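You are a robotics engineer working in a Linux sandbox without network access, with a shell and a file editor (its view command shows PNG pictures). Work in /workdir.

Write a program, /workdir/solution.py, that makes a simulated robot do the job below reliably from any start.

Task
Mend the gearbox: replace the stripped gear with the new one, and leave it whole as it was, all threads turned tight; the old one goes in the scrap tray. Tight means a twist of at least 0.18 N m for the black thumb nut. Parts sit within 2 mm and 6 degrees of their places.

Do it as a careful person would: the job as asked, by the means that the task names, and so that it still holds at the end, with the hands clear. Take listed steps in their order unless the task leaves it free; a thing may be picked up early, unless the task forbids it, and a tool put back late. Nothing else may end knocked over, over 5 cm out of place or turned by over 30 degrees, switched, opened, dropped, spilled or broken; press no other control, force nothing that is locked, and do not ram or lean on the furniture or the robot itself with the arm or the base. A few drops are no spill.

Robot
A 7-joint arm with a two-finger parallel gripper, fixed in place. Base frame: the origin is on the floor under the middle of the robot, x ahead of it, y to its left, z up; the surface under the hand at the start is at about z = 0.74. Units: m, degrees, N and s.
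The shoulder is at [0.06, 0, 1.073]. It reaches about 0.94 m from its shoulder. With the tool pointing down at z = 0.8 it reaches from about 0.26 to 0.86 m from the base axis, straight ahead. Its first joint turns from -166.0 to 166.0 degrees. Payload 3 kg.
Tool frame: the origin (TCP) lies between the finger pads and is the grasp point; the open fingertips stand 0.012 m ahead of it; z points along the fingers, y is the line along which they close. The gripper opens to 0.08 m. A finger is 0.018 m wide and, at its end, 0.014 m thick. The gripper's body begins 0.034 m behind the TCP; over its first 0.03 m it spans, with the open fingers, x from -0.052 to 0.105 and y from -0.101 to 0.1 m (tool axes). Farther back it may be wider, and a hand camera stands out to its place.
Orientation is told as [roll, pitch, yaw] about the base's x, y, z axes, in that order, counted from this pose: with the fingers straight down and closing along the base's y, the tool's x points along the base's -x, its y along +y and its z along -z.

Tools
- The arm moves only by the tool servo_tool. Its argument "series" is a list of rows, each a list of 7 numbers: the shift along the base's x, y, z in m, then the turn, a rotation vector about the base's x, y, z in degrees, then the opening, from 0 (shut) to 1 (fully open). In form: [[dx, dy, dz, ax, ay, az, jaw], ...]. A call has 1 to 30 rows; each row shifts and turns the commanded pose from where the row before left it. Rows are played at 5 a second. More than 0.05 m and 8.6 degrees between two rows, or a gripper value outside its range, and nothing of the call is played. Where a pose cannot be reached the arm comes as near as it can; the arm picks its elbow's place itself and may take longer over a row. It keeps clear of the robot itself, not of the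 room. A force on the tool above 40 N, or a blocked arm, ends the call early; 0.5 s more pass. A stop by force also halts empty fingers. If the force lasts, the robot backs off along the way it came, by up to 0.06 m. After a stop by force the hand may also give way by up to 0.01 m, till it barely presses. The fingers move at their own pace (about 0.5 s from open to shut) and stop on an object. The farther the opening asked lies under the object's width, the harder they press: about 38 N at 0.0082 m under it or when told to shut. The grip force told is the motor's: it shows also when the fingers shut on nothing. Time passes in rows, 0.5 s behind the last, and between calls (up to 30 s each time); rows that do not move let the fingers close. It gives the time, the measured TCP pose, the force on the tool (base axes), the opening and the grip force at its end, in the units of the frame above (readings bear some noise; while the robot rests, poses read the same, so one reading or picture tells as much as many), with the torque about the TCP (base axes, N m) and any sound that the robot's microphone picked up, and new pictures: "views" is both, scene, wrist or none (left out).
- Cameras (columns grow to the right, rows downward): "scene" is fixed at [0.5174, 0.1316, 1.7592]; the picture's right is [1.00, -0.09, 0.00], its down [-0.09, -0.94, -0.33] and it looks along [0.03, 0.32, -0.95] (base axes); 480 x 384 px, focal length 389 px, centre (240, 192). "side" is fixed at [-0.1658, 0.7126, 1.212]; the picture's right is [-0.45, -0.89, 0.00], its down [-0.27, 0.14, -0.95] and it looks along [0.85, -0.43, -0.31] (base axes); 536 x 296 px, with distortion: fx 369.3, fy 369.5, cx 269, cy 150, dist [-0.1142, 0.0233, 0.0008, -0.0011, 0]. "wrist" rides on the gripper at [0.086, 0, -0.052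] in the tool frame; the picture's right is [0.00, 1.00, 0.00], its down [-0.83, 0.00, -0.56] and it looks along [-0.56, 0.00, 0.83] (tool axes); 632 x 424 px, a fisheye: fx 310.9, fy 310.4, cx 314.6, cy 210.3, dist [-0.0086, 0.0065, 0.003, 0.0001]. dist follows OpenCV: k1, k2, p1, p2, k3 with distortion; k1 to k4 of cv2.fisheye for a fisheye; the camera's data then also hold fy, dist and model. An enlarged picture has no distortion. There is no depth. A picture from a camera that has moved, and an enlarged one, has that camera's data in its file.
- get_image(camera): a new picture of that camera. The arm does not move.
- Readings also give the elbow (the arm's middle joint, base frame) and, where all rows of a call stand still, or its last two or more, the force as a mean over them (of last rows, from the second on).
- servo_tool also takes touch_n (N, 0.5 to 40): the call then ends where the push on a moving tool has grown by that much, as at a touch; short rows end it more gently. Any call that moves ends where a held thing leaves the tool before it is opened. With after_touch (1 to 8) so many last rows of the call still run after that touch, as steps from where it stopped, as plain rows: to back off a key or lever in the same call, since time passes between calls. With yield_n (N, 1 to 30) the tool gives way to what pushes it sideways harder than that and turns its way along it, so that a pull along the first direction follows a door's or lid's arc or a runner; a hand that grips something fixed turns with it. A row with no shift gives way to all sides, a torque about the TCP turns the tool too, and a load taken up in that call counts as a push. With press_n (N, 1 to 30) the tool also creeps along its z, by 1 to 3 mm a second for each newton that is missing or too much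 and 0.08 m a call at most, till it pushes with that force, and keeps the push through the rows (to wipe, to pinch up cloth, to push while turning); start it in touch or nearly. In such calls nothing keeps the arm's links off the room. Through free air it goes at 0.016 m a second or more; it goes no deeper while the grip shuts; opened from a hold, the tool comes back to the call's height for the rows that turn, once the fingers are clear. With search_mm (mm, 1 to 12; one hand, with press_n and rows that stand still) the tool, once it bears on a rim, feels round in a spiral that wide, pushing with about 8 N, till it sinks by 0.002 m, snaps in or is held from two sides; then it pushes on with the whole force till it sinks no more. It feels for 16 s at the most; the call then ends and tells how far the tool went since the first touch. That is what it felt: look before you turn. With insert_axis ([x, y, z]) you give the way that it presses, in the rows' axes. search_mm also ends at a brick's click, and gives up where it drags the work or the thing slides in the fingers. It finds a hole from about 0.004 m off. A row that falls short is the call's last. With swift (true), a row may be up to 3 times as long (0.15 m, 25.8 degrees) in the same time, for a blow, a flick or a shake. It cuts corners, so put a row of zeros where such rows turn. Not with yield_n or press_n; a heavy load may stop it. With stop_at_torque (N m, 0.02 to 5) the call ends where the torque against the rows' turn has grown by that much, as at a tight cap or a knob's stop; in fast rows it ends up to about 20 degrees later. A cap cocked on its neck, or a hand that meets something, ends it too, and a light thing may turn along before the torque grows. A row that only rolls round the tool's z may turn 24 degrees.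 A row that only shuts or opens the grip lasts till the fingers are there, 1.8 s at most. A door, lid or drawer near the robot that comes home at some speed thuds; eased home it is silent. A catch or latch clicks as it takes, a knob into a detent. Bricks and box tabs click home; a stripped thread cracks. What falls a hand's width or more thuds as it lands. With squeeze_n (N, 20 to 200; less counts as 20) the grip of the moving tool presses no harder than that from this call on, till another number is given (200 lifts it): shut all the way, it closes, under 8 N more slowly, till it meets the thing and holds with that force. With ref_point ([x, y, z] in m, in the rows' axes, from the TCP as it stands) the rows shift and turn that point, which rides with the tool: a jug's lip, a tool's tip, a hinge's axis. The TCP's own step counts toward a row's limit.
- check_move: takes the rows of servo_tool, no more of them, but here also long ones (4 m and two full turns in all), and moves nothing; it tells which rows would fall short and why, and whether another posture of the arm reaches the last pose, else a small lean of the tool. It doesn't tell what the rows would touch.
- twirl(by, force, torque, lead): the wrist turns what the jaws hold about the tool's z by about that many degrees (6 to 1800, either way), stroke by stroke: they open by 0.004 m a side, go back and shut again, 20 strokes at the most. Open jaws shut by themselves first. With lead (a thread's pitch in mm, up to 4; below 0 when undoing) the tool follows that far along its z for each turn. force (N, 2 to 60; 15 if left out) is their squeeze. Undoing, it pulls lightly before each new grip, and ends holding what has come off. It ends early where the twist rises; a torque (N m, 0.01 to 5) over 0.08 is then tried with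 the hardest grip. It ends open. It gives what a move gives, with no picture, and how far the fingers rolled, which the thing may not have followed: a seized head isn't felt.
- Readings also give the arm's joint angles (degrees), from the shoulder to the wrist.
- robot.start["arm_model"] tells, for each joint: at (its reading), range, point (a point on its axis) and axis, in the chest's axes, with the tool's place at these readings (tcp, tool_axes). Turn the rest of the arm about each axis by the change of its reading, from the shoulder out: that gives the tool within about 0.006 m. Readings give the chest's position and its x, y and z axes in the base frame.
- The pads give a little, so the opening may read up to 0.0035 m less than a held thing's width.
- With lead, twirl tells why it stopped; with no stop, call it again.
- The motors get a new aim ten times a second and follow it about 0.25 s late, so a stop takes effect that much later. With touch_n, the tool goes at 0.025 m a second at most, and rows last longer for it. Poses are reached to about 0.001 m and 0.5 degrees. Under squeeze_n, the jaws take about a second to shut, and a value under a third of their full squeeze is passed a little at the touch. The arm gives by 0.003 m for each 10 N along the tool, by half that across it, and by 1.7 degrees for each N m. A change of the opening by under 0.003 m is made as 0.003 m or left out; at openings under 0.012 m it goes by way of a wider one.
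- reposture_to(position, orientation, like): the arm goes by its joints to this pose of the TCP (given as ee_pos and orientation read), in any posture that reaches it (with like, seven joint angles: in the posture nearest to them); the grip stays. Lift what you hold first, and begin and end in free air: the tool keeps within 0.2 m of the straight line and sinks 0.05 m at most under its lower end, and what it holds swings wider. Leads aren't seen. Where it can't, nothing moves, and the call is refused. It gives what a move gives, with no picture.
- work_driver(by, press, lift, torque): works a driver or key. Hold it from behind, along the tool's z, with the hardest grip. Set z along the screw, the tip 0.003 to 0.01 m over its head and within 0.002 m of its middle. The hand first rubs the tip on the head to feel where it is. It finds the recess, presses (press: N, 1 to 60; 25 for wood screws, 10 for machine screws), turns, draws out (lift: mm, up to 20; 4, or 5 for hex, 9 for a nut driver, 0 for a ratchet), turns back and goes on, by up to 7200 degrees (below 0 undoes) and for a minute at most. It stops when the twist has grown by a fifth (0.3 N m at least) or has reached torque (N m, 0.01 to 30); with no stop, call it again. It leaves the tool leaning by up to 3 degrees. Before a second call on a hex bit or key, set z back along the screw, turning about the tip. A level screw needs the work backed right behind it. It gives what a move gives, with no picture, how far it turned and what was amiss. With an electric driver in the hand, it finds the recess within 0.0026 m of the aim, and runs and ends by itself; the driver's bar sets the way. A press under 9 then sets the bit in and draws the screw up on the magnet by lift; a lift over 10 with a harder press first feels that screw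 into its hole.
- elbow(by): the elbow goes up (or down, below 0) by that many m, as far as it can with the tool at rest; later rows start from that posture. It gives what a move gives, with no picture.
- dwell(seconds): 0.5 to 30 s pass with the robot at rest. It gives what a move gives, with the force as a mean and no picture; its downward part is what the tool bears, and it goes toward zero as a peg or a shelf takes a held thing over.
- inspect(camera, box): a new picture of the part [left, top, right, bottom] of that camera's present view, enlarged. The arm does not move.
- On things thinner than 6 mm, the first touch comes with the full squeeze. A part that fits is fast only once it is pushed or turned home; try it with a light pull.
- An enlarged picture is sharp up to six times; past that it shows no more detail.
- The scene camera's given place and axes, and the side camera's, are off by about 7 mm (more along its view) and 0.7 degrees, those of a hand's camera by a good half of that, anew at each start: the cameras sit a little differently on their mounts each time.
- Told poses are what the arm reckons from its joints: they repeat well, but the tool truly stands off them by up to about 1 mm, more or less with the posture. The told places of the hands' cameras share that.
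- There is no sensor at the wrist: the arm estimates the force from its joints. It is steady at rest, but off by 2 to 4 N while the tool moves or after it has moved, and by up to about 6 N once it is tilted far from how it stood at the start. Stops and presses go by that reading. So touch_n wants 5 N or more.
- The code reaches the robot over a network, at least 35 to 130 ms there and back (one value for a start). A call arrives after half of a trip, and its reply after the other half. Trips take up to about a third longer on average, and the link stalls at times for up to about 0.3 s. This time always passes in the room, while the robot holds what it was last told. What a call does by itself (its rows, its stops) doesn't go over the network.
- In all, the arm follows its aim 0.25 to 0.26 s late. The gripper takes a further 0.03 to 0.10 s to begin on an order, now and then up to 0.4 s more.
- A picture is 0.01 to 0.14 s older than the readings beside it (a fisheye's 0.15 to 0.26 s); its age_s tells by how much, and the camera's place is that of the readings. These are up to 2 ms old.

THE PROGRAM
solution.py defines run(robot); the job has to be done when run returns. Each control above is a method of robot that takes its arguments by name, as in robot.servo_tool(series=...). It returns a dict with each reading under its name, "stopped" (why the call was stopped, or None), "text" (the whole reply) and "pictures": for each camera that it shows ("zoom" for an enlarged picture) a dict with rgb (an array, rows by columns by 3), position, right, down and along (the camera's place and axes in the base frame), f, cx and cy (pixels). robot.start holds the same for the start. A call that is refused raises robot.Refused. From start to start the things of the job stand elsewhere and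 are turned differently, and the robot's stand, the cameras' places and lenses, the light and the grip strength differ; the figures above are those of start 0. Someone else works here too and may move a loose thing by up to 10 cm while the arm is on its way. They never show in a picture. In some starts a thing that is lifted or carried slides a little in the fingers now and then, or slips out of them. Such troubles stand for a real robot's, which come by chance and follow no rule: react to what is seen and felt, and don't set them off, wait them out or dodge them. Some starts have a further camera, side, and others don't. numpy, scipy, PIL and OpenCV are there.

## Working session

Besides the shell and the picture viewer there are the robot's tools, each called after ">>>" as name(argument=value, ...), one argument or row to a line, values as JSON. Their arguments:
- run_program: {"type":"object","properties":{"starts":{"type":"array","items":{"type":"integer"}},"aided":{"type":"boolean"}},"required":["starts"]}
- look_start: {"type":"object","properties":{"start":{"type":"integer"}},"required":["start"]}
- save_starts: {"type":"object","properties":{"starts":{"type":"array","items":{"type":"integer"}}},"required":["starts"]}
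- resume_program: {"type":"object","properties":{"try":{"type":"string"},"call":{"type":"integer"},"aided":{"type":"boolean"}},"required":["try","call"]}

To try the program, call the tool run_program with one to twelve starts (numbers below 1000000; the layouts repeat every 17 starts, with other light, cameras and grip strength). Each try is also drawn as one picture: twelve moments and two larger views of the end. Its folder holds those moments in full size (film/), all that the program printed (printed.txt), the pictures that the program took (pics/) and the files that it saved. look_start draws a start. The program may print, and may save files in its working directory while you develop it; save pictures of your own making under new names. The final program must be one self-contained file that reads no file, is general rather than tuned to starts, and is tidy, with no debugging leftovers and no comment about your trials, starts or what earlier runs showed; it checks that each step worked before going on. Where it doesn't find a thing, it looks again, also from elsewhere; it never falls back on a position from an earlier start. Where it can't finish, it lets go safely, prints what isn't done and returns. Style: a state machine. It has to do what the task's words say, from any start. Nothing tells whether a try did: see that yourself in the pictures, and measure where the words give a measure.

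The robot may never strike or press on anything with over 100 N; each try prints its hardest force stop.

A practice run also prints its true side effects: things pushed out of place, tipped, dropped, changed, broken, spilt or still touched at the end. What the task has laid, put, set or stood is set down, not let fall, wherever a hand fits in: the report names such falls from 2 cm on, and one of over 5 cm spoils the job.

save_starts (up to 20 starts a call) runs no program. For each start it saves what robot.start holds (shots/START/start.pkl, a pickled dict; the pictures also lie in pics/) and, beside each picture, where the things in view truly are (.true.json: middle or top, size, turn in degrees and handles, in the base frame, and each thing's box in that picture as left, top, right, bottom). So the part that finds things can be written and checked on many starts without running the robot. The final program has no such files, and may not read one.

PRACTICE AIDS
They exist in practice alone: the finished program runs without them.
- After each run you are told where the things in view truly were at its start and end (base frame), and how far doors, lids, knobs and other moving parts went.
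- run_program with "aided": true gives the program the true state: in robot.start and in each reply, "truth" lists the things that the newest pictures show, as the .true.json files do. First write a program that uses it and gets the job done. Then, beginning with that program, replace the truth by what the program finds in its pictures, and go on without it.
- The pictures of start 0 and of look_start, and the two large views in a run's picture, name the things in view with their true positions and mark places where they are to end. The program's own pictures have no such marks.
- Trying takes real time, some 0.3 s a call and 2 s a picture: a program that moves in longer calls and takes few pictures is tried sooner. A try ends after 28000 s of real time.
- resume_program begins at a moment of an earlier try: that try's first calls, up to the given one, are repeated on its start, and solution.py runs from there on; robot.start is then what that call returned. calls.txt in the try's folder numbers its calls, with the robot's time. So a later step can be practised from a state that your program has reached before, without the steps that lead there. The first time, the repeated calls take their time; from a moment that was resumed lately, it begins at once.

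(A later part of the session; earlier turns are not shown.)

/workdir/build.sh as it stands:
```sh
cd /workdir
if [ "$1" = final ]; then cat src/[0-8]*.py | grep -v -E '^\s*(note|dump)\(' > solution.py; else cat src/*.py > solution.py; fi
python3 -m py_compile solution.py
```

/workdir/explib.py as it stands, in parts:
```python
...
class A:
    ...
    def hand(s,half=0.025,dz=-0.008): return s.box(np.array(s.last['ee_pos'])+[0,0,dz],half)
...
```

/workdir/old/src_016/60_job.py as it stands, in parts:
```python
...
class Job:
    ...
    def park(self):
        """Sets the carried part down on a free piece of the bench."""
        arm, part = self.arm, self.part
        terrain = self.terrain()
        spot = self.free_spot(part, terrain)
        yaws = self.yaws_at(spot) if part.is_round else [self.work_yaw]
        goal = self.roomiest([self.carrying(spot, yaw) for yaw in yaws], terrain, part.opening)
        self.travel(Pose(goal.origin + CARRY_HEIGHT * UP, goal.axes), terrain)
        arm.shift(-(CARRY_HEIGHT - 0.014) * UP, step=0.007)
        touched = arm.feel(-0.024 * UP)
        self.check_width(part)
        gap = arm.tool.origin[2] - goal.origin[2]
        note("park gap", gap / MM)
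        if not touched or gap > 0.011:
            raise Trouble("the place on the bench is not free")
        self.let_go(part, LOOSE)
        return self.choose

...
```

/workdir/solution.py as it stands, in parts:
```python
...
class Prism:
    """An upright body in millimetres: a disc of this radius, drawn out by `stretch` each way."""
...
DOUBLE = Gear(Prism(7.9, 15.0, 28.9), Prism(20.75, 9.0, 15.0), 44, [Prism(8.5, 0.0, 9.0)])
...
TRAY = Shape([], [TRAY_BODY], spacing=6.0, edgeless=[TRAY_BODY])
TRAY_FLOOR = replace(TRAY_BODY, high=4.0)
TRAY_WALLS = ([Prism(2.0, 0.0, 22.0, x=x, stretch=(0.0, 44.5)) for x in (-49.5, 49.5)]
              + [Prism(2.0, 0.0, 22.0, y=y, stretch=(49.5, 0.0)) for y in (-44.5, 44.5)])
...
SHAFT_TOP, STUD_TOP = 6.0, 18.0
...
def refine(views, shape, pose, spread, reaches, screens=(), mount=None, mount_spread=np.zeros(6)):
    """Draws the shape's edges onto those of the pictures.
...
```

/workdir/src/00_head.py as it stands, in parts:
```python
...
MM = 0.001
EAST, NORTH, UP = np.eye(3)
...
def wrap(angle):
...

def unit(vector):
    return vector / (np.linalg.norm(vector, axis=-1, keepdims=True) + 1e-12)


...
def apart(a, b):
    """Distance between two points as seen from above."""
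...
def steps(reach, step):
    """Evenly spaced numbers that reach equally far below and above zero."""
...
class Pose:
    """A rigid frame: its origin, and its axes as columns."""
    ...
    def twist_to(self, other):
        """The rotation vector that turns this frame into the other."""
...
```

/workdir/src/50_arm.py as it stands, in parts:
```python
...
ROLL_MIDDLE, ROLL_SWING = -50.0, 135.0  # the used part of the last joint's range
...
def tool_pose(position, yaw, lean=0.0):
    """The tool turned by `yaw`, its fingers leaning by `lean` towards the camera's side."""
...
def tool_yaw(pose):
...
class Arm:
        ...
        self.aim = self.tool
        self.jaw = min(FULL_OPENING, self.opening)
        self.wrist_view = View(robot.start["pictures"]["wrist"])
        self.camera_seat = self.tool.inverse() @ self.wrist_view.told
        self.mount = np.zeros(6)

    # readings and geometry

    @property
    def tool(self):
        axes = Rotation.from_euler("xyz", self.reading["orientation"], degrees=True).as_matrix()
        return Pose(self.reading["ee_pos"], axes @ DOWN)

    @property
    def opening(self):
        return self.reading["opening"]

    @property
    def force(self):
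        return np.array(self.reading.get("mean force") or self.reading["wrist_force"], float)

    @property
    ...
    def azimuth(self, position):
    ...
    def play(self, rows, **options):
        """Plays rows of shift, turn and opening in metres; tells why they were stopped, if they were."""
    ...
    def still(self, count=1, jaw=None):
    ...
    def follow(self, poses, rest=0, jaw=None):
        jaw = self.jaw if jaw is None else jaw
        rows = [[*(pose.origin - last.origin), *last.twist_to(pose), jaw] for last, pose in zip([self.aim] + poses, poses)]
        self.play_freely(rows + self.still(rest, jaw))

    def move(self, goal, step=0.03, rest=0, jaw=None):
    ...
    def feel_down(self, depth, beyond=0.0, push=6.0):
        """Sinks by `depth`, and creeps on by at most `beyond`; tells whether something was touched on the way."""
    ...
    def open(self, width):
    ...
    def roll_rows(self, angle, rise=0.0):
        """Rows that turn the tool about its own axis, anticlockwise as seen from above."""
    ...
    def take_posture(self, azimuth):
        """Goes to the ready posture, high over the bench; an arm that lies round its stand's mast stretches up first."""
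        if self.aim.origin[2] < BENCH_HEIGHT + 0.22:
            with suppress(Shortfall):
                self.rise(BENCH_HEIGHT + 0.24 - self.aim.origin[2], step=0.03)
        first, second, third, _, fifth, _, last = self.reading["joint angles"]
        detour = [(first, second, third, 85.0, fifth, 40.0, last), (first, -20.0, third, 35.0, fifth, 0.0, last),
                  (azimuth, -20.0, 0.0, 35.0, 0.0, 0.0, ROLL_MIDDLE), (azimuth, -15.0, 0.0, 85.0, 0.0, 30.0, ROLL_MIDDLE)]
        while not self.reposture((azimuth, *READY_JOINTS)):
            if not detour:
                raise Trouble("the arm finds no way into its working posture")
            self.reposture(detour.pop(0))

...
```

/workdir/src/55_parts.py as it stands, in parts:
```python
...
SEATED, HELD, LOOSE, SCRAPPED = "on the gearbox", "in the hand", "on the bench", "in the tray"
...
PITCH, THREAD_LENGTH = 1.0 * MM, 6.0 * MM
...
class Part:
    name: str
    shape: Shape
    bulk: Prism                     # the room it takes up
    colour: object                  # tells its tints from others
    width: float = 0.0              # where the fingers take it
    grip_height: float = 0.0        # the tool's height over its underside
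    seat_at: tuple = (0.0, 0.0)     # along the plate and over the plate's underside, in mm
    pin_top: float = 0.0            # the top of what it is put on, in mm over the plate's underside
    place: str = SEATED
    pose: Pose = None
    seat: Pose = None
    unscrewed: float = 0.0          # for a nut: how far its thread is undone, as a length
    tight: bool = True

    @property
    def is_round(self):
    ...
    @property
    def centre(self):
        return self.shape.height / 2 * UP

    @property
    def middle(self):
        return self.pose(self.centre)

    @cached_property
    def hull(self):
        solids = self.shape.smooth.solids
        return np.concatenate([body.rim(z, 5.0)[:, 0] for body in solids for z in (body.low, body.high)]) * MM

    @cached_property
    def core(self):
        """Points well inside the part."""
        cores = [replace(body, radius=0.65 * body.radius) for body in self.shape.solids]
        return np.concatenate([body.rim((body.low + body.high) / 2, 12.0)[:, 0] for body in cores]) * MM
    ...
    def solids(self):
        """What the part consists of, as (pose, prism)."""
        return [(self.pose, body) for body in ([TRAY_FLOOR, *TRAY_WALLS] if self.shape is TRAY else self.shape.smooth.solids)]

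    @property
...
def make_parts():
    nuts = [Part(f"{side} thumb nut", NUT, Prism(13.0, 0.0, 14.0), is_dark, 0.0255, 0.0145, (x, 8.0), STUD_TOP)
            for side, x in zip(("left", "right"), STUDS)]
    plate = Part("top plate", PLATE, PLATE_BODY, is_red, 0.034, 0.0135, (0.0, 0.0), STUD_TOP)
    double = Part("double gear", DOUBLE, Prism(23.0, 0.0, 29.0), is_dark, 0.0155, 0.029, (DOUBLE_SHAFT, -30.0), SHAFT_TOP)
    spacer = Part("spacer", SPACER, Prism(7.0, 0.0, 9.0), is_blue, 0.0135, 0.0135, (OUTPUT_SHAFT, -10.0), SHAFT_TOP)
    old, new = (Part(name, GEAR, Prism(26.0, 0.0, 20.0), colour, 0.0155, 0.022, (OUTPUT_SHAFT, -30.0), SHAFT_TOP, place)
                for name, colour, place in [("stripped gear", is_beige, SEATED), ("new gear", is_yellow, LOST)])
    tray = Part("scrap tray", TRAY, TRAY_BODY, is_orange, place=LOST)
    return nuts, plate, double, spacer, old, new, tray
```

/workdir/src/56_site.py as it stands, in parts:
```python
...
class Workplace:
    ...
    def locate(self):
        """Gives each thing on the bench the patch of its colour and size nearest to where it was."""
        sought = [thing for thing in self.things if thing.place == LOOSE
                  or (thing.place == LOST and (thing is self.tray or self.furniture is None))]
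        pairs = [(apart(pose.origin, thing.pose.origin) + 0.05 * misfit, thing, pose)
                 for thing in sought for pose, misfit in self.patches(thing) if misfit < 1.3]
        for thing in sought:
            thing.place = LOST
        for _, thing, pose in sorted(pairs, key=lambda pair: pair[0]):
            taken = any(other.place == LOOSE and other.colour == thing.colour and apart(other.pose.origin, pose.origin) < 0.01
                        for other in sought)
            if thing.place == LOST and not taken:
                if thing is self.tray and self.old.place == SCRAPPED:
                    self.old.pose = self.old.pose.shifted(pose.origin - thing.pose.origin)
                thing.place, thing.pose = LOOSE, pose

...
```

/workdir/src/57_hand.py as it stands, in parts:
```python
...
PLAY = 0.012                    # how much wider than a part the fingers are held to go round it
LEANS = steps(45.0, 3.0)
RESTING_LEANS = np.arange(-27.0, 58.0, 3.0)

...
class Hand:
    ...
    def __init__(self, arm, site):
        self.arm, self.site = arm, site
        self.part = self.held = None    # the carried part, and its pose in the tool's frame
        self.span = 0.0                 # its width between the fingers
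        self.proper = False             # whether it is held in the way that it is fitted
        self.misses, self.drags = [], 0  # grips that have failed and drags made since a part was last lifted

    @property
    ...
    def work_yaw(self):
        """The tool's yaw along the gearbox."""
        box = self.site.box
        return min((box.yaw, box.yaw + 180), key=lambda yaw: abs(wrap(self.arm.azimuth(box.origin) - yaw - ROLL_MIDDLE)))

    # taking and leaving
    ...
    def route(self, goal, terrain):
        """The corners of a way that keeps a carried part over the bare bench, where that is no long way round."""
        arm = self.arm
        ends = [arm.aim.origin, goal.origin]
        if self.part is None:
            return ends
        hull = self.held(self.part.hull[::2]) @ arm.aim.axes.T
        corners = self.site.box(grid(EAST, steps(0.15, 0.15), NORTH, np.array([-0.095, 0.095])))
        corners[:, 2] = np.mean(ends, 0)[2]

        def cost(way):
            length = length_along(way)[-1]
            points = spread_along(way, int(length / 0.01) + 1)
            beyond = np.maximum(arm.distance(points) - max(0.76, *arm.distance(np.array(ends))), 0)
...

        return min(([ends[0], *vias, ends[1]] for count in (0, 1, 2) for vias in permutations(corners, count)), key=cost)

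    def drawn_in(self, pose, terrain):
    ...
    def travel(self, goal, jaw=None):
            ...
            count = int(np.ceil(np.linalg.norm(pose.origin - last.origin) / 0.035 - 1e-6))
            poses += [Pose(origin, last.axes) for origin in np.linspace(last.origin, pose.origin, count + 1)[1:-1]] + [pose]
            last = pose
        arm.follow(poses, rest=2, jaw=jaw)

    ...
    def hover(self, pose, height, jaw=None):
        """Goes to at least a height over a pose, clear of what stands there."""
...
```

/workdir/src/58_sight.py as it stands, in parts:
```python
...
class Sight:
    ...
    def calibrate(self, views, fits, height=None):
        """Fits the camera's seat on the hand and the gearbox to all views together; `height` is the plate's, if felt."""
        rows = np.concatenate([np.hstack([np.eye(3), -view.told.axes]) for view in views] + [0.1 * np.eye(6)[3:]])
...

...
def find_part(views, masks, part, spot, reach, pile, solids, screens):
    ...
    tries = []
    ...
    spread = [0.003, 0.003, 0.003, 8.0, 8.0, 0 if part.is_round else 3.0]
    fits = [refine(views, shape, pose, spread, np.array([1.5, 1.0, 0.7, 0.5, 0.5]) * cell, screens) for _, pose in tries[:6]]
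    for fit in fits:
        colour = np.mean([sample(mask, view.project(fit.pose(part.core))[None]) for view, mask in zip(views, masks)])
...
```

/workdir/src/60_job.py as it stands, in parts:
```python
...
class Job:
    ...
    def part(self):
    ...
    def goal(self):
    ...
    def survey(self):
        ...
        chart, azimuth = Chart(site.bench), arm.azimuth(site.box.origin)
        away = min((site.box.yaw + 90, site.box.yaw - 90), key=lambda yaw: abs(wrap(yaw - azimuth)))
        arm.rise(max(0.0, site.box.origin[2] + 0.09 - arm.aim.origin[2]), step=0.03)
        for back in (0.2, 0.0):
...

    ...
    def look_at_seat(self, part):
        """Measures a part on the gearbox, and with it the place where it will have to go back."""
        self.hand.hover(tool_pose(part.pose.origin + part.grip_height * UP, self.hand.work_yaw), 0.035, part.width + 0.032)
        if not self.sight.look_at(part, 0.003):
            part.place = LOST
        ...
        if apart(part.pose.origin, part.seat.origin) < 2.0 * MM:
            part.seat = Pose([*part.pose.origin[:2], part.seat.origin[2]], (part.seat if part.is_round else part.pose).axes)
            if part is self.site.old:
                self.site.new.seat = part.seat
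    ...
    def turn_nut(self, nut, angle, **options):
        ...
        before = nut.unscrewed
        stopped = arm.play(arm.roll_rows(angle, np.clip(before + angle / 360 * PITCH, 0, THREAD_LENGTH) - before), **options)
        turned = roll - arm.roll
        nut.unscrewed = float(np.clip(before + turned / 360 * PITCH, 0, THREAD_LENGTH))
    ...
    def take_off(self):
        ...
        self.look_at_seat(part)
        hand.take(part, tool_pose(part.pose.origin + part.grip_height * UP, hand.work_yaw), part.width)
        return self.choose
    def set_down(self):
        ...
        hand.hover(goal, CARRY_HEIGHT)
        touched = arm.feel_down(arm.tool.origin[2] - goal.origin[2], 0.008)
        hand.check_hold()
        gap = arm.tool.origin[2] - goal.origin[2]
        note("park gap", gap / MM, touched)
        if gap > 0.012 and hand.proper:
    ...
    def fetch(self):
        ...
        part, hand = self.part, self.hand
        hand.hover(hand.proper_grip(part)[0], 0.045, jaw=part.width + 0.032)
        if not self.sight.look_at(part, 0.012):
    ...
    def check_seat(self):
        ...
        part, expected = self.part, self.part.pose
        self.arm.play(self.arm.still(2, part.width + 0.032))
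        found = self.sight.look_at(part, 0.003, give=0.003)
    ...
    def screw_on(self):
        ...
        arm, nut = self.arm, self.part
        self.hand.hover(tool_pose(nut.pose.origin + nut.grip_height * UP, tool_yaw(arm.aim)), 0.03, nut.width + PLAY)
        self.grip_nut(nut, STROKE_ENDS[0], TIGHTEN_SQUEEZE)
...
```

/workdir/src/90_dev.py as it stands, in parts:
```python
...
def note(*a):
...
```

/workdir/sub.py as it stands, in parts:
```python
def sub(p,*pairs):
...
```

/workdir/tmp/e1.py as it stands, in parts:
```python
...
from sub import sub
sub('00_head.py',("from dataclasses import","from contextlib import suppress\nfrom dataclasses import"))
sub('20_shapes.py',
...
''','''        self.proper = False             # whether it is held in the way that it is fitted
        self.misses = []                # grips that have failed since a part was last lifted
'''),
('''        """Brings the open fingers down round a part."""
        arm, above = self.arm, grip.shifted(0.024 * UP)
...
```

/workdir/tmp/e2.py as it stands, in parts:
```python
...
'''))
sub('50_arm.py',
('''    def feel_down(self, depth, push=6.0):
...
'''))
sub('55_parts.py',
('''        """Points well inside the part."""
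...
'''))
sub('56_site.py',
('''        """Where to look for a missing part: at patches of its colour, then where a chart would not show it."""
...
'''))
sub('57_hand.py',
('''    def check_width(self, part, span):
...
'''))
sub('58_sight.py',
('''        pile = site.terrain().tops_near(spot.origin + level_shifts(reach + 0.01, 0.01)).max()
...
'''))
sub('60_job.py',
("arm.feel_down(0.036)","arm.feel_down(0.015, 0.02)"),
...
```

```bash
cd /workdir; python3 - <<'E'
from sub import sub
sub('50_arm.py',
('''        rows = [[*(pose.origin - last.origin), *last.twist_to(pose), jaw] for last, pose in zip([self.aim] + poses, poses)]
''','''        rows = [[*(pose.origin - last.origin), *last.twist_to(pose), jaw]
                for last, pose in zip([self.aim] + poses, poses)]
'''),
('''"""Goes to the ready posture, high over the bench; an arm that lies round its stand's mast stretches up first."""''',
 '''"""Goes to the ready posture, high over the bench; an arm that lies round its mast stretches up first."""'''),
('''        detour = [(first, second, third, 85.0, fifth, 40.0, last), (first, -20.0, third, 35.0, fifth, 0.0, last),
                  (azimuth, -20.0, 0.0, 35.0, 0.0, 0.0, ROLL_MIDDLE), (azimuth, -15.0, 0.0, 85.0, 0.0, 30.0, ROLL_MIDDLE)]
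''','''        detour = [(first, second, third, 85.0, fifth, 40.0, last),
                  (first, -20.0, third, 35.0, fifth, 0.0, last),
                  (azimuth, -20.0, 0.0, 35.0, 0.0, 0.0, ROLL_MIDDLE),
                  (azimuth, -15.0, 0.0, 85.0, 0.0, 30.0, ROLL_MIDDLE)]
'''))
sub('55_parts.py',
('''        return [(self.pose, body) for body in ([TRAY_FLOOR, *TRAY_WALLS] if self.shape is TRAY else self.shape.smooth.solids)]
''','''        prisms = [TRAY_FLOOR, *TRAY_WALLS] if self.shape is TRAY else self.shape.smooth.solids
        return [(self.pose, prism) for prism in prisms]
'''),
('''    double = Part("double gear", DOUBLE, Prism(23.0, 0.0, 29.0), is_dark, 0.0155, 0.029, (DOUBLE_SHAFT, -30.0), SHAFT_TOP)
''','''    double = Part("double gear", DOUBLE, Prism(23.0, 0.0, 29.0), is_dark, 0.0155, 0.029, (DOUBLE_SHAFT, -30.0))
'''),
("(OUTPUT_SHAFT, -10.0), SHAFT_TOP)","(OUTPUT_SHAFT, -10.0))"),
("(OUTPUT_SHAFT, -30.0), SHAFT_TOP, place)","(OUTPUT_SHAFT, -30.0), place=place)"),
("    pin_top: float = 0.0            # the top","    pin_top: float = SHAFT_TOP      # the top"))
sub('56_site.py',
('''            taken = any(other.place == LOOSE and other.colour == thing.colour and apart(other.pose.origin, pose.origin) < 0.01
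                        for other in sought)
''','''            taken = any(apart(other.pose.origin, pose.origin) < 0.01
                        for other in sought if other.place == LOOSE and other.colour == thing.colour)
'''))
sub('57_hand.py',
('''        box = self.site.box
        return min((box.yaw, box.yaw + 180), key=lambda yaw: abs(wrap(self.arm.azimuth(box.origin) - yaw - ROLL_MIDDLE)))
''','''        box = self.site.box
        return nearer_way(box.yaw, self.arm.azimuth(box.origin) - ROLL_MIDDLE)
'''),
('''        return min(([ends[0], *vias, ends[1]] for count in (0, 1, 2) for vias in permutations(corners, count)), key=cost)
''','''        ways = [[ends[0], *vias, ends[1]] for count in (0, 1, 2) for vias in permutations(corners, count)]
        return min(ways, key=cost)
'''),
('''            poses += [Pose(origin, last.axes) for origin in np.linspace(last.origin, pose.origin, count + 1)[1:-1]] + [pose]
''','''            between = np.linspace(last.origin, pose.origin, count + 1)[1:-1]
            poses += [Pose(origin, last.axes) for origin in between] + [pose]
'''),
('''        self.misses, self.drags = [], 0  # grips that have failed and drags made since a part was last lifted
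''','''        self.misses = []                # grips that have failed since a part was last lifted
        self.drags = 0                  # and how often it has been dragged since
'''))
sub('00_head.py',
('''def unit(vector):''','''def nearer_way(yaw, wanted):
    """Of a yaw and its opposite, the one nearer to what is wanted."""
    return min((yaw, yaw + 180.0), key=lambda way: abs(wrap(way - wanted)))


def unit(vector):'''))
sub('58_sight.py',
('''"""Fits the camera's seat on the hand and the gearbox to all views together; `height` is the plate's, if felt."""''',
 '''"""Fits the camera's seat and the gearbox to all views together; `height` is the plate's, if it was felt."""'''),
('''    fits = [refine(views, shape, pose, spread, np.array([1.5, 1.0, 0.7, 0.5, 0.5]) * cell, screens) for _, pose in tries[:6]]
''','''    reaches = np.array([1.5, 1.0, 0.7, 0.5, 0.5]) * cell
    fits = [refine(views, shape, pose, spread, reaches, screens) for _, pose in tries[:6]]
'''))
sub('60_job.py',
('''        self.hand.hover(tool_pose(part.pose.origin + part.grip_height * UP, self.hand.work_yaw), 0.035, part.width + 0.032)
''','''        self.hand.hover(tool_pose(part.grip_point, self.hand.work_yaw), 0.035, part.width + VIEW_GAP)
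'''),
('''            part.seat = Pose([*part.pose.origin[:2], part.seat.origin[2]], (part.seat if part.is_round else part.pose).axes)
''','''            axes = part.seat.axes if part.is_round else part.pose.axes
            part.seat = Pose([*part.pose.origin[:2], part.seat.origin[2]], axes)
'''),
('''        stopped = arm.play(arm.roll_rows(angle, np.clip(before + angle / 360 * PITCH, 0, THREAD_LENGTH) - before), **options)
''','''        rise = np.clip(before + angle / 360 * PITCH, 0, THREAD_LENGTH) - before
        stopped = arm.play(arm.roll_rows(angle, rise), **options)
'''),
("tool_pose(part.pose.origin + part.grip_height * UP, hand.work_yaw)","tool_pose(part.grip_point, hand.work_yaw)"),
("tool_pose(nut.pose.origin + nut.grip_height * UP, tool_yaw(arm.aim))","tool_pose(nut.grip_point, tool_yaw(arm.aim))"),
("jaw=part.width + 0.032","jaw=part.width + VIEW_GAP"),
("still(2, part.width + 0.032)","still(2, part.width + VIEW_GAP)"),
('''        away = min((site.box.yaw + 90, site.box.yaw - 90), key=lambda yaw: abs(wrap(yaw - azimuth)))
''','''        away = nearer_way(site.box.yaw + 90, azimuth)
'''),
('''        touched = arm.feel_down(arm.tool.origin[2] - goal.origin[2], 0.008)
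''','''        arm.feel_down(arm.tool.origin[2] - goal.origin[2], 0.008)
'''),
('note("park gap", gap / MM, touched)','note("park gap", gap / MM)'))
sub('55_parts.py',
('''    @cached_property
    def hull(self):''','''    @property
    def grip_point(self):
        return self.pose.origin + self.grip_height * UP

    @cached_property
    def hull(self):'''))
sub('57_hand.py',
('''LEANS = steps(45.0, 3.0)
''','''VIEW_GAP = 0.032                # and how much wider to keep them out of its picture
LEANS = steps(45.0, 3.0)
'''))
E
sh build.sh final; awk 'length>120 {print FILENAME":"NR": "length": "$0}' solution.py
cat > tmp/unused.py <<'E'
import ast,collections
src=open('/workdir/solution.py').read(); t=ast.parse(src)
use=collections.Counter()
for n in ast.walk(t):
    if isinstance(n,ast.Name) and isinstance(n.ctx,ast.Load): use[n.id]+=1
    if isinstance(n,ast.Attribute) and isinstance(n.ctx,ast.Load): use[n.attr]+=1
for n in ast.walk(t):
    if isinstance(n,(ast.FunctionDef,ast.ClassDef)) and not use[n.name] and not n.name.startswith('__'): print('def',n.name)
    if isinstance(n,ast.Attribute) and isinstance(n.ctx,ast.Store) and not use[n.attr]: print('attr',n.attr)
    if isinstance(n,(ast.Import,ast.ImportFrom)):
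        for a in n.names:
            if not use[a.asname or a.name]: print('import',a.name)
for n in t.body:
    if isinstance(n,ast.Assign):
        for x in ast.walk(n):
            if isinstance(x,ast.Name) and isinstance(x.ctx,ast.Store) and not use[x.id]: print('const',x.id)
import builtins
glob_={x.id for n in t.body if isinstance(n,ast.Assign) for x in ast.walk(n) if isinstance(x,ast.Name) and isinstance(x.ctx,ast.Store)}|{n.name for n in t.body if isinstance(n,(ast.FunctionDef,ast.ClassDef))}|{a.asname or a.name for n in t.body if isinstance(n,(ast.Import,ast.ImportFrom)) for a in n.names}|set(dir(builtins))
def funcs(b):
    for n in b:
        if isinstance(n,ast.FunctionDef): yield n
        if isinstance(n,ast.ClassDef): yield from funcs(n.body)
for f in funcs(t.body):
    st={x.id for x in ast.walk(f) if isinstance(x,ast.Name) and isinstance(x.ctx,ast.Store)}|{x.arg for x in ast.walk(f) if isinstance(x,ast.arg)}|{x.name for x in ast.walk(f) if isinstance(x,(ast.FunctionDef,ast.ExceptHandler)) and x is not f}
    ld={x.id for x in ast.walk(f) if isinstance(x,ast.Name) and isinstance(x.ctx,ast.Load)}
    if st-ld-{'_','self',None}: print('unused in',f.name,st-ld-{'_','self',None})
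    if ld-st-glob_: print('UNDEFINED in',f.name,ld-st-glob_)
E
python3 tmp/unused.py; sed -i 's/^INJECT, MOST_DROPS, SEED, ONLY = .*/INJECT, MOST_DROPS, SEED, ONLY = 0.0, 4, 1, ()/' src/90_dev.py; sh build.sh
```

```text
unused in is_yellow {'bright'}
unused in is_orange {'bright'}
unused in is_red {'bright'}
unused in is_blue {'bright'}
```

>>> run_program(
  starts=[1000,1001,1002,1003,1004,1005,1006,1007,1008,1009,1010,1011],
)

```text
start 1000: the program ran to its end; ended at 823 s after 326 calls; force stops 0; side effects: none; picture: runs/026_start1000/film.png
truly, at the start (base frame, m): new gear middle [0.366, 0.707, 0.75], turned -23.0 degrees; double gear middle [0.208, 0.74, 0.774], turned 0.0 degrees; input pinion middle [0.174, 0.74, 0.774], turned 0.0 degrees; gearbox top plate middle [0.213, 0.74, 0.794], turned 0.0 degrees; black thumb nut middle [0.145, 0.74, 0.805], turned 0.0 degrees; black thumb nut middle [0.281, 0.74, 0.805], turned 0.0 degrees; stripped gear middle [0.243, 0.74, 0.77], turned 0.0 degrees; scrap tray top [0.398, 0.81, 0.744], turned 0.0 degrees
truly, at the end (base frame, m): new gear middle [0.243, 0.74, 0.77], turned 10.0 degrees; double gear middle [0.208, 0.74, 0.774], turned 0.0 degrees; input pinion middle [0.174, 0.74, 0.774], turned 0.0 degrees; gearbox top plate middle [0.212, 0.74, 0.794], turned 0.0 degrees; black thumb nut middle [0.145, 0.74, 0.805], turned -138.0 degrees; black thumb nut middle [0.281, 0.74, 0.805], turned 148.0 degrees; stripped gear middle [0.398, 0.807, 0.754], turned 57.0 degrees; scrap tray top [0.398, 0.81, 0.744], turned 0.0 degrees; long side board middle [-0.097, 0.635, 0.761], turned 0.0 degrees; long side board middle [-0.097, 0.679, 0.761], turned 0.0 degrees; mudguard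 middle [-0.102, 0.735, 0.756], turned 0.0 degrees
Setback in park: the fingers do not hold the left thumb nut
The gearbox is mended: the new gear is in, both nuts are tight, the old gear is in the tray.

start 1001: the program ran to its end; ended at 845 s after 330 calls; force stops 1, the hardest at 40 N; side effects: none; picture: runs/026_start1001/film.png
truly, at the start (base frame, m): new gear middle [0.221, 0.67, 0.75], turned 9.0 degrees; double gear middle [0.008, 0.74, 0.774], turned 0.0 degrees; input pinion middle [-0.026, 0.74, 0.774], turned 0.0 degrees; gearbox top plate middle [0.013, 0.74, 0.794], turned 0.0 degrees; black thumb nut middle [-0.055, 0.74, 0.805], turned 0.0 degrees; black thumb nut middle [0.081, 0.74, 0.805], turned 0.0 degrees; stripped gear middle [0.043, 0.74, 0.77], turned 0.0 degrees; scrap tray top [0.198, 0.81, 0.744], turned 0.0 degrees
truly, at the end (base frame, m): new gear middle [0.043, 0.74, 0.77], turned 1.0 degrees; double gear middle [0.008, 0.74, 0.774], turned 0.0 degrees; input pinion middle [-0.026, 0.74, 0.774], turned 0.0 degrees; gearbox top plate middle [0.013, 0.74, 0.794], turned 0.0 degrees; black thumb nut middle [-0.055, 0.74, 0.805], turned 156.0 degrees; black thumb nut middle [0.081, 0.74, 0.805], turned 170.0 degrees; stripped gear middle [0.198, 0.806, 0.754], turned -65.0 degrees; scrap tray top [0.198, 0.808, 0.744], turned 0.0 degrees; long side board middle [-0.297, 0.635, 0.761], turned 0.0 degrees
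The gearbox is mended: the new gear is in, both nuts are tight, the old gear is in the tray.

start 1002: the program ran to its end; ended at 725 s after 306 calls; force stops 0; side effects: none; picture: runs/026_start1002/film.png
truly, at the start (base frame, m): new gear middle [0.335, 0.577, 0.75], turned -131.0 degrees; double gear middle [0.108, 0.64, 0.774], turned 0.0 degrees; input pinion middle [0.074, 0.64, 0.774], turned 0.0 degrees; gearbox top plate middle [0.113, 0.64, 0.794], turned 0.0 degrees; black thumb nut middle [0.045, 0.64, 0.805], turned 0.0 degrees; black thumb nut middle [0.181, 0.64, 0.805], turned 0.0 degrees; stripped gear middle [0.142, 0.64, 0.77], turned 0.0 degrees; scrap tray top [0.298, 0.71, 0.744], turned 0.0 degrees; long side board middle [-0.198, 0.535, 0.761], turned 0.0 degrees; long side board middle [-0.198, 0.579, 0.761], turned 0.0 degrees; mudguard middle [-0.203, 0.635, 0.756], turned 0.0 degrees
truly, at the end (base frame, m): new gear middle [0.143, 0.64, 0.77], turned -125.0 degrees; double gear middle [0.107, 0.64, 0.774], turned 0.0 degrees; input pinion middle [0.074, 0.64, 0.774], turned 0.0 degrees; gearbox top plate middle [0.112, 0.64, 0.794], turned 0.0 degrees; black thumb nut middle [0.044, 0.64, 0.805], turned 124.0 degrees; black thumb nut middle [0.18, 0.64, 0.805], turned 153.0 degrees; stripped gear middle [0.297, 0.706, 0.754], turned 61.0 degrees; scrap tray top [0.298, 0.71, 0.744], turned 0.0 degrees; long side board middle [-0.198, 0.535, 0.761], turned 0.0 degrees; long side board middle [-0.198, 0.579, 0.761], turned 0.0 degrees; mudguard middle [-0.203, 0.635, 0.756], turned 0.0 degrees; mudguard middle [-0.203, 0.693, 0.756], turned 0.0 degrees; canopy hoop middle [-0.071, 0.795, 0.763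], turned 0.0 degrees
The gearbox is mended: the new gear is in, both nuts are tight, the old gear is in the tray.

start 1003: the program ran to its end; ended at 878 s after 356 calls; force stops 0; side effects: none; picture: runs/026_start1003/film.png
truly, at the start (base frame, m): new gear middle [0.765, 0.503, 0.75], turned -29.0 degrees; double gear middle [0.635, 0.483, 0.774], turned -45.0 degrees; input pinion middle [0.611, 0.507, 0.774], turned -45.0 degrees; gearbox top plate middle [0.638, 0.479, 0.794], turned -45.0 degrees; black thumb nut middle [0.59, 0.527, 0.805], turned -45.0 degrees; black thumb nut middle [0.686, 0.431, 0.805], turned -45.0 degrees; stripped gear middle [0.659, 0.458, 0.77], turned -45.0 degrees; scrap tray top [0.818, 0.398, 0.744], turned -45.0 degrees
truly, at the end (base frame, m): new gear middle [0.66, 0.458, 0.77], turned -145.0 degrees; double gear middle [0.635, 0.483, 0.774], turned -36.0 degrees; input pinion middle [0.611, 0.507, 0.774], turned -45.0 degrees; gearbox top plate middle [0.639, 0.479, 0.794], turned -45.0 degrees; black thumb nut middle [0.59, 0.527, 0.805], turned 116.0 degrees; black thumb nut middle [0.686, 0.431, 0.805], turned 126.0 degrees; stripped gear middle [0.816, 0.397, 0.754], turned -133.0 degrees; scrap tray top [0.819, 0.398, 0.744], turned -45.0 degrees; long side board middle [0.345, 0.624, 0.761], turned -45.0 degrees; long side board middle [0.376, 0.655, 0.761], turned -45.0 degrees
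Setback in park: the arm was stopped in row 11: the held thing left the tool
Setback in fetch: the fingers do not hold the double gear
The gearbox is mended: the new gear is in, both nuts are tight, the old gear is in the tray.

start 1004: the program ran to its end; ended at 782 s after 324 calls; force stops 0; side effects: none; picture: runs/026_start1004/film.png
truly, at the start (base frame, m): new gear middle [0.556, 0.389, 0.75], turned -100.0 degrees; double gear middle [0.67, 0.447, 0.774], turned -45.0 degrees; input pinion middle [0.646, 0.471, 0.774], turned -45.0 degrees; gearbox top plate middle [0.674, 0.444, 0.794], turned -45.0 degrees; black thumb nut middle [0.625, 0.492, 0.805], turned -45.0 degrees; black thumb nut middle [0.722, 0.396, 0.805], turned -45.0 degrees; stripped gear middle [0.695, 0.422, 0.77], turned -45.0 degrees; scrap tray top [0.854, 0.362, 0.744], turned -45.0 degrees; long side board middle [0.38, 0.589, 0.761], turned -45.0 degrees; long side board middle [0.411, 0.62, 0.761], turned -45.0 degrees; mudguard middle [0.447, 0.663, 0.756], turned -45.0 degrees
truly, at the end (base frame, m): new gear middle [0.694, 0.423, 0.77], turned -127.0 degrees; double gear middle [0.67, 0.448, 0.774], turned -45.0 degrees; input pinion middle [0.646, 0.471, 0.774], turned -45.0 degrees; gearbox top plate middle [0.673, 0.444, 0.794], turned -45.0 degrees; black thumb nut middle [0.625, 0.492, 0.805], turned 138.0 degrees; black thumb nut middle [0.722, 0.396, 0.805], turned 108.0 degrees; stripped gear middle [0.851, 0.359, 0.754], turned 16.0 degrees; scrap tray top [0.854, 0.363, 0.744], turned -45.0 degrees; long side board middle [0.38, 0.589, 0.761], turned -45.0 degrees; long side board middle [0.411, 0.62, 0.761], turned -45.0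 degrees; mudguard middle [0.447, 0.663, 0.756], turned -45.0 degrees
Setback in fetch: the spacer is not where it was
The gearbox is mended: the new gear is in, both nuts are tight, the old gear is in the tray.

start 1005: the program ran to its end; ended at 727 s after 310 calls; force stops 0; side effects: none; picture: runs/026_start1005/film.png
truly, at the start (base frame, m): new gear middle [0.165, 0.524, 0.75], turned 72.0 degrees; double gear middle [0.108, 0.64, 0.774], turned 0.0 degrees; input pinion middle [0.074, 0.64, 0.774], turned 0.0 degrees; gearbox top plate middle [0.113, 0.64, 0.794], turned 0.0 degrees; black thumb nut middle [0.045, 0.64, 0.805], turned 0.0 degrees; black thumb nut middle [0.181, 0.64, 0.805], turned 0.0 degrees; stripped gear middle [0.142, 0.64, 0.77], turned 0.0 degrees; scrap tray top [0.298, 0.71, 0.744], turned 0.0 degrees; long side board middle [-0.198, 0.535, 0.761], turned 0.0 degrees; long side board middle [-0.198, 0.579, 0.761], turned 0.0 degrees; mudguard middle [-0.203, 0.635, 0.756], turned 0.0 degrees; mudguard middle [-0.203, 0.693, 0.756], turned 0.0 degrees
truly, at the end (base frame, m): new gear middle [0.142, 0.64, 0.77], turned 109.0 degrees; double gear middle [0.107, 0.64, 0.774], turned 0.0 degrees; input pinion middle [0.074, 0.64, 0.774], turned 0.0 degrees; gearbox top plate middle [0.112, 0.64, 0.794], turned 0.0 degrees; black thumb nut middle [0.044, 0.64, 0.805], turned 120.0 degrees; black thumb nut middle [0.18, 0.64, 0.805], turned 153.0 degrees; stripped gear middle [0.297, 0.708, 0.754], turned 62.0 degrees; scrap tray top [0.298, 0.71, 0.744], turned 0.0 degrees; long side board middle [-0.198, 0.535, 0.761], turned 0.0 degrees; long side board middle [-0.198, 0.579, 0.761], turned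 0.0 degrees; mudguard middle [-0.203, 0.635, 0.756], turned 0.0 degrees; mudguard middle [-0.203, 0.693, 0.756], turned 0.0 degrees; canopy hoop middle [-0.071, 0.795, 0.763], turned 0.0 degrees
The gearbox is mended: the new gear is in, both nuts are tight, the old gear is in the tray.

start 1006: the program ran to its end; ended at 814 s after 332 calls; force stops 0; side effects: none; picture: runs/026_start1006/film.png
truly, at the start (base frame, m): new gear middle [0.247, 0.642, 0.75], turned -57.0 degrees; double gear middle [0.008, 0.69, 0.774], turned 0.0 degrees; input pinion middle [-0.026, 0.69, 0.774], turned 0.0 degrees; gearbox top plate middle [0.013, 0.69, 0.794], turned 0.0 degrees; black thumb nut middle [-0.055, 0.69, 0.805], turned 0.0 degrees; black thumb nut middle [0.081, 0.69, 0.805], turned 0.0 degrees; stripped gear middle [0.043, 0.69, 0.77], turned 0.0 degrees; scrap tray top [0.198, 0.76, 0.744], turned 0.0 degrees; long side board middle [-0.297, 0.585, 0.761], turned 0.0 degrees
truly, at the end (base frame, m): new gear middle [0.043, 0.69, 0.77], turned -61.0 degrees; double gear middle [0.008, 0.69, 0.774], turned 0.0 degrees; input pinion middle [-0.026, 0.69, 0.774], turned 0.0 degrees; gearbox top plate middle [0.013, 0.69, 0.794], turned 0.0 degrees; black thumb nut middle [-0.055, 0.69, 0.805], turned 85.0 degrees; black thumb nut middle [0.081, 0.69, 0.805], turned 153.0 degrees; stripped gear middle [0.198, 0.756, 0.754], turned -66.0 degrees; scrap tray top [0.198, 0.76, 0.744], turned 0.0 degrees; long side board middle [-0.297, 0.585, 0.761], turned 0.0 degrees; long side board middle [-0.297, 0.629, 0.761], turned 0.0 degrees
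Setback in fit: the arm was stopped in row 3: the held thing left the tool
The gearbox is mended: the new gear is in, both nuts are tight, the old gear is in the tray.

start 1007: the program ran to its end; ended at 704 s after 306 calls; force stops 0; side effects: none; picture: runs/026_start1007/film.png
truly, at the start (base frame, m): new gear middle [0.229, 0.612, 0.75], turned 149.0 degrees; double gear middle [0.158, 0.74, 0.774], turned 0.0 degrees; input pinion middle [0.124, 0.74, 0.774], turned 0.0 degrees; gearbox top plate middle [0.163, 0.74, 0.794], turned 0.0 degrees; black thumb nut middle [0.095, 0.74, 0.805], turned 0.0 degrees; black thumb nut middle [0.231, 0.74, 0.805], turned 0.0 degrees; stripped gear middle [0.193, 0.74, 0.77], turned 0.0 degrees; scrap tray top [0.348, 0.81, 0.744], turned 0.0 degrees; long side board middle [-0.147, 0.635, 0.761], turned 0.0 degrees; long side board middle [-0.147, 0.679, 0.761], turned 0.0 degrees; mudguard middle [-0.152, 0.735, 0.756], turned 0.0 degrees
truly, at the end (base frame, m): new gear middle [0.193, 0.74, 0.77], turned 144.0 degrees; double gear middle [0.157, 0.74, 0.774], turned 0.0 degrees; input pinion middle [0.124, 0.74, 0.774], turned 0.0 degrees; gearbox top plate middle [0.163, 0.74, 0.794], turned 0.0 degrees; black thumb nut middle [0.095, 0.74, 0.805], turned 135.0 degrees; black thumb nut middle [0.231, 0.74, 0.805], turned 151.0 degrees; stripped gear middle [0.347, 0.809, 0.754], turned -104.0 degrees; scrap tray top [0.348, 0.81, 0.744], turned 0.0 degrees; long side board middle [-0.147, 0.635, 0.761], turned 0.0 degrees; long side board middle [-0.147, 0.679, 0.761], turned 0.0 degrees; mudguard middle [-0.152, 0.735, 0.756], turned 0.0 degrees
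The gearbox is mended: the new gear is in, both nuts are tight, the old gear is in the tray.

start 1008: the program ran to its end; ended at 761 s after 320 calls; force stops 0; side effects: none; picture: runs/026_start1008/film.png
truly, at the start (base frame, m): new gear middle [0.475, 0.542, 0.75], turned -13.0 degrees; double gear middle [0.599, 0.447, 0.774], turned -45.0 degrees; input pinion middle [0.575, 0.471, 0.774], turned -45.0 degrees; gearbox top plate middle [0.603, 0.444, 0.794], turned -45.0 degrees; black thumb nut middle [0.555, 0.492, 0.805], turned -45.0 degrees; black thumb nut middle [0.651, 0.396, 0.805], turned -45.0 degrees; stripped gear middle [0.624, 0.422, 0.77], turned -45.0 degrees; scrap tray top [0.769, 0.27, 0.744], turned -9.0 degrees; long side board middle [0.309, 0.589, 0.761], turned -45.0 degrees
truly, at the end (base frame, m): new gear middle [0.624, 0.423, 0.77], turned 9.0 degrees; double gear middle [0.599, 0.447, 0.774], turned -45.0 degrees; input pinion middle [0.575, 0.471, 0.774], turned -45.0 degrees; gearbox top plate middle [0.602, 0.444, 0.794], turned -45.0 degrees; black thumb nut middle [0.555, 0.492, 0.805], turned 80.0 degrees; black thumb nut middle [0.651, 0.396, 0.805], turned 113.0 degrees; stripped gear middle [0.766, 0.269, 0.754], turned -64.0 degrees; scrap tray top [0.769, 0.27, 0.744], turned -9.0 degrees; long side board middle [0.309, 0.589, 0.761], turned -45.0 degrees; long side board middle [0.34, 0.62, 0.761], turned -45.0 degrees; mudguard middle [0.377, 0.663, 0.756], turned -45.0 degrees
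Setback in fetch: the new gear is not where it was
The gearbox is mended: the new gear is in, both nuts are tight, the old gear is in the tray.

start 1009: the program ran to its end; ended at 840 s after 349 calls; force stops 0; side effects: none; picture: runs/026_start1009/film.png
truly, at the start (base frame, m): new gear middle [0.215, 0.542, 0.75], turned -11.0 degrees; double gear middle [0.358, 0.64, 0.774], turned 0.0 degrees; input pinion middle [0.324, 0.64, 0.774], turned 0.0 degrees; gearbox top plate middle [0.363, 0.64, 0.794], turned 0.0 degrees; black thumb nut middle [0.295, 0.64, 0.805], turned 0.0 degrees; black thumb nut middle [0.431, 0.64, 0.805], turned 0.0 degrees; stripped gear middle [0.393, 0.64, 0.77], turned 0.0 degrees; scrap tray top [0.435, 0.511, 0.744], turned 83.0 degrees; long side board middle [0.053, 0.535, 0.761], turned 0.0 degrees; long side board middle [0.053, 0.579, 0.761], turned 0.0 degrees; mudguard middle [0.048, 0.635, 0.756], turned 0.0 degrees; trailer frame middle [-0.24, 0.635, 0.767], turned 0.0 degrees; mudguard middle [0.048, 0.693, 0.756], turned 0.0 degrees
truly, at the end (base frame, m): new gear middle [0.393, 0.64, 0.77], turned -15.0 degrees; double gear middle [0.358, 0.64, 0.774], turned 0.0 degrees; input pinion middle [0.324, 0.64, 0.774], turned 0.0 degrees; gearbox top plate middle [0.362, 0.64, 0.794], turned 0.0 degrees; black thumb nut middle [0.295, 0.64, 0.805], turned 144.0 degrees; black thumb nut middle [0.431, 0.64, 0.805], turned 172.0 degrees; stripped gear middle [0.434, 0.506, 0.754], turned -151.0 degrees; scrap tray top [0.435, 0.511, 0.744], turned 83.0 degrees; long side board middle [0.053, 0.535, 0.761], turned 0.0 degrees; long side board middle [0.053, 0.579, 0.761], turned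 0.0 degrees; scrap tray middle [0.435, 0.511, 0.751], turned 83.0 degrees; mudguard middle [0.048, 0.635, 0.756], turned 0.0 degrees; mudguard middle [0.048, 0.693, 0.756], turned 0.0 degrees; canopy hoop middle [0.179, 0.795, 0.763], turned 0.0 degrees
Setback in fetch: the fingers met something over the top plate
The gearbox is mended: the new gear is in, both nuts are tight, the old gear is in the tray.

start 1010: the program ran to its end; ended at 778 s after 318 calls; force stops 0; side effects: none; picture: runs/026_start1010/film.png
truly, at the start (base frame, m): new gear middle [0.194, 0.573, 0.75], turned -95.0 degrees; double gear middle [0.058, 0.69, 0.774], turned 0.0 degrees; input pinion middle [0.024, 0.69, 0.774], turned 0.0 degrees; gearbox top plate middle [0.063, 0.69, 0.794], turned 0.0 degrees; black thumb nut middle [-0.005, 0.69, 0.805], turned 0.0 degrees; black thumb nut middle [0.131, 0.69, 0.805], turned 0.0 degrees; stripped gear middle [0.092, 0.69, 0.77], turned 0.0 degrees; scrap tray top [0.247, 0.76, 0.744], turned 0.0 degrees; long side board middle [-0.248, 0.585, 0.761], turned 0.0 degrees; long side board middle [-0.248, 0.629, 0.761], turned 0.0 degrees
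truly, at the end (base frame, m): new gear middle [0.092, 0.69, 0.77], turned -103.0 degrees; double gear middle [0.057, 0.69, 0.774], turned 0.0 degrees; input pinion middle [0.024, 0.69, 0.774], turned 0.0 degrees; gearbox top plate middle [0.062, 0.69, 0.794], turned 0.0 degrees; black thumb nut middle [-0.006, 0.69, 0.805], turned 134.0 degrees; black thumb nut middle [0.13, 0.69, 0.805], turned 176.0 degrees; stripped gear middle [0.248, 0.757, 0.754], turned -69.0 degrees; scrap tray top [0.248, 0.76, 0.744], turned 0.0 degrees; long side board middle [-0.248, 0.585, 0.761], turned 0.0 degrees; long side board middle [-0.248, 0.629, 0.761], turned 0.0 degrees; mudguard middle [-0.253, 0.685, 0.756], turned 0.0 degrees
The gearbox is mended: the new gear is in, both nuts are tight, the old gear is in the tray.

start 1011: the program ran to its end; ended at 2958 s after 1291 calls; force stops 0; side effects: none; picture: runs/026_start1011/film.png
truly, at the start (base frame, m): new gear middle [0.651, 0.14, 0.75], turned -170.0 degrees; double gear middle [0.64, -0.008, 0.774], turned -90.0 degrees; input pinion middle [0.64, 0.026, 0.774], turned -90.0 degrees; gearbox top plate middle [0.64, -0.013, 0.794], turned -90.0 degrees; black thumb nut middle [0.64, 0.055, 0.805], turned -90.0 degrees; black thumb nut middle [0.64, -0.081, 0.805], turned -90.0 degrees; stripped gear middle [0.64, -0.042, 0.77], turned -90.0 degrees; scrap tray top [0.625, -0.22, 0.744], turned 33.0 degrees; long side board middle [0.535, 0.298, 0.761], turned -90.0 degrees; long side board middle [0.579, 0.298, 0.761], turned -90.0 degrees; mudguard middle [0.635, 0.303, 0.756], turned -90.0 degrees; mudguard middle [0.693, 0.303, 0.756], turned -90.0 degrees; short end board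 middle [0.747, 0.312, 0.756], turned 0.0 degrees; canopy hoop middle [0.795, 0.171, 0.763], turned -90.0 degrees; canopy hoop middle [0.795, 0.215, 0.763], turned -90.0 degrees
truly, at the end (base frame, m): new gear middle [0.64, -0.042, 0.77], turned -144.0 degrees; double gear middle [0.64, -0.007, 0.774], turned -90.0 degrees; input pinion middle [0.64, 0.026, 0.774], turned -90.0 degrees; gearbox top plate middle [0.64, -0.013, 0.794], turned -90.0 degrees; black thumb nut middle [0.769, 0.098, 0.747], turned 58.0 degrees; black thumb nut middle [0.64, -0.081, 0.805], turned 62.0 degrees; stripped gear middle [0.622, -0.219, 0.754], turned 42.0 degrees; scrap tray top [0.626, -0.221, 0.744], turned 33.0 degrees; long side board middle [0.535, 0.298, 0.761], turned -90.0 degrees; long side board middle [0.579, 0.298, 0.761], turned -90.0 degrees; mudguard middle [0.635, 0.303, 0.756], turned -90.0 degrees; canopy hoop middle [0.795, 0.171, 0.763], turned -90.0 degrees; mudguard middle [0.693, 0.303, 0.756], turned -90.0 degrees; canopy hoop middle [0.795, 0.215, 0.763], turned -90.0 degrees; scrap tray middle [0.626, -0.221, 0.751], turned 33.0 degrees; short end board middle [0.747, 0.312, 0.756], turned 0.0 degrees
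Setback in scrap: the arm was stopped in row 6: the held thing left the tool
Setback in fetch: the spacer is not where it was
The gearbox is not mended. The left thumb nut is on the bench. Not done:
  putting the left thumb nut on the gearbox, tight
```

```bash
cd /workdir; python3 st.py 26 | cut -c1-260; grep -n "STATE" runs/026_start1011/log.txt | awk '{print $4}' | sort | uniq -c | sort -rn | head -6; grep -n "plan\|look left\|hand left\|found left\|examine left\|park gap\|STATE \(fit\|park\|fetch\|pick\)" runs/026_start1011/log.txt | tail -24 | cut -c1-170
```

```text
1000 t823 held 147s 2.7m minq 0.62 l:stripped 0.67 l:stripped gaps [0.5, 0.4, -0.0, 0.1, 0.1, 0.1] | SLIP left thum +7s 0.16m z0.781; !the fingers do not hold the left thumb nut
1001 t845 held 142s 2.8m minq 0.63 l:stripped 0.64 l:stripped gaps [0.4, -0.2, 0.4, -0.2, 0.7, 0.4] | FORCE@93
1002 t725 held 149s 2.8m minq 0.67 l:stripped 0.72 l:stripped gaps [0.1, 0.3, 0.3, -0.3, 0.8, 1.1] | 
1003 t878 held 157s 3.1m minq 0.67 l:stripped 0.71 l:stripped gaps [0.2, 0.3, 0.1, -0.1, 0.1, 0.1] | SLIP left thum +5s 0.13m z0.798; !the fingers do not hold the double gear
1004 t782 held 156s 2.9m minq 0.06 l:spacer 0.58 l:stripped gaps [0.5, 0.3, 0.5, -0.2, 0.6, 0.1] | off spacer [-12.  -5.   0.]; !the spacer is not where it was
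1005 t727 held 150s 2.8m minq 0.67 l:stripped 0.72 l:stripped gaps [0.6, 0.4, 0.2, 0.3, 0.6, 0.0] | 
1006 t814 held 153s 2.9m minq 0.69 l:stripped 0.73 l:stripped gaps [0.3, 0.5, 0.0, -1.0, 0.1, 0.3] | slide top plate [-0.4  0.2  4.1]; SLIP left thum +4s 0.05m z0.807
1007 t704 held 146s 2.9m minq 0.72 l:stripped 0.73 l:stripped gaps [0.2, 0.1, 0.6, 0.1, 0.4, 0.4] | 
1008 t761 held 149s 2.9m minq 0.06 l:new gear 0.61 l:stripped gaps [0.3, 0.1, 0.1, -0.6, 0.4, 0.4] | off new gear [ 13. -11.   0.]; !the new gear is not where it was
1009 t840 held 152s 3.0m minq 0.66 l:scrap tr 0.68 l:stripped gaps [-0.1, 0.2, 0.2, -0.2, 0.2, 0.0] | !the fingers met something over the top plate
1010 t778 held 148s 2.8m minq 0.66 l:stripped 0.68 l:stripped gaps [0.4, -0.1, 0.1, 0.0, 0.4, 0.3] | 
1011 t2958 held 938s 8.7m minq 0.10 l:spacer 0.65 l:stripped gaps [-0.1, 0.1, 0.3, -0.6, 0.8] | SLIP stripped  +5s 0.13m z0.838; off spacer [  9. -12.   0.]; !the spacer is not where it was
    201 choose
     89 fetch
     88 park
      6 search
      6 check_seat
      5 fit
2440:   # plan [-0.112   0.1293 -0.0339] roll -94.867 lean 12.0 span 0.025 over 0.0 crowd 1.5 cost 5.138
2448:   # STATE park left thumb nut
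2449:   # plan [-0.1115  0.1297 -0.0342] roll -94.88 lean 12.0 span 0.025 over 0.0 crowd 2.558 cost 6.266
2452:   # park gap 0.085
2457:   # STATE fetch left thumb nut
2458:   # plan [-0.1118  0.1297 -0.0339] roll -94.867 lean 12.0 span 0.025 over 0.0 crowd 2.382 cost 6.019
2461:   # look left thumb nut [0.0041 0.0754 0.    ] [0.7692 0.099  0.7404] 0.96
2463:   # plan [-0.1118  0.1297 -0.0339] roll -94.867 lean 12.0 span 0.025 over 0.0 crowd 2.382 cost 6.019
2472:   # STATE park left thumb nut
2473:   # plan [-0.1118  0.1296 -0.034 ] roll -94.853 lean 12.0 span 0.025 over 0.0 crowd 2.436 cost 6.144
2476:   # park gap 0.482
2481:   # STATE fetch left thumb nut
2482:   # plan [-0.1114  0.1297 -0.0339] roll -94.867 lean 12.0 span 0.025 over 0.0 crowd 2.382 cost 6.019
2485:   # look left thumb nut [-0.0024 -0.4796  0.    ] [0.7692 0.0981 0.7404] 0.931
2487:   # plan [-0.1109  0.1297 -0.0339] roll -94.867 lean 12.0 span 0.025 over 0.0 crowd 2.382 cost 6.019
2495:   # STATE park left thumb nut
2496:   # plan [-0.1116  0.1296 -0.0338] roll -94.867 lean 12.0 span 0.025 over 0.0 crowd 2.316 cost 6.024
2499:   # park gap -0.118
2504:   # STATE fetch left thumb nut
2505:   # plan [-0.1118  0.1298 -0.0339] roll -94.867 lean 12.0 span 0.025 over 0.0 crowd 2.382 cost 6.019
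2508:   # look left thumb nut [ 0.0248 -0.0146  0.    ] [0.7694 0.0989 0.7404] 0.933
2510:   # plan [-0.1118  0.1299 -0.0339] roll -94.867 lean 12.0 span 0.025 over 0.0 crowd 2.382 cost 6.019
2519:   # plan [-0.1116  0.1296 -0.0338] roll -94.866 lean 12.0 span 0.025 over 0.0 crowd 2.307 cost 6.084
2522:   # park gap -0.134
```

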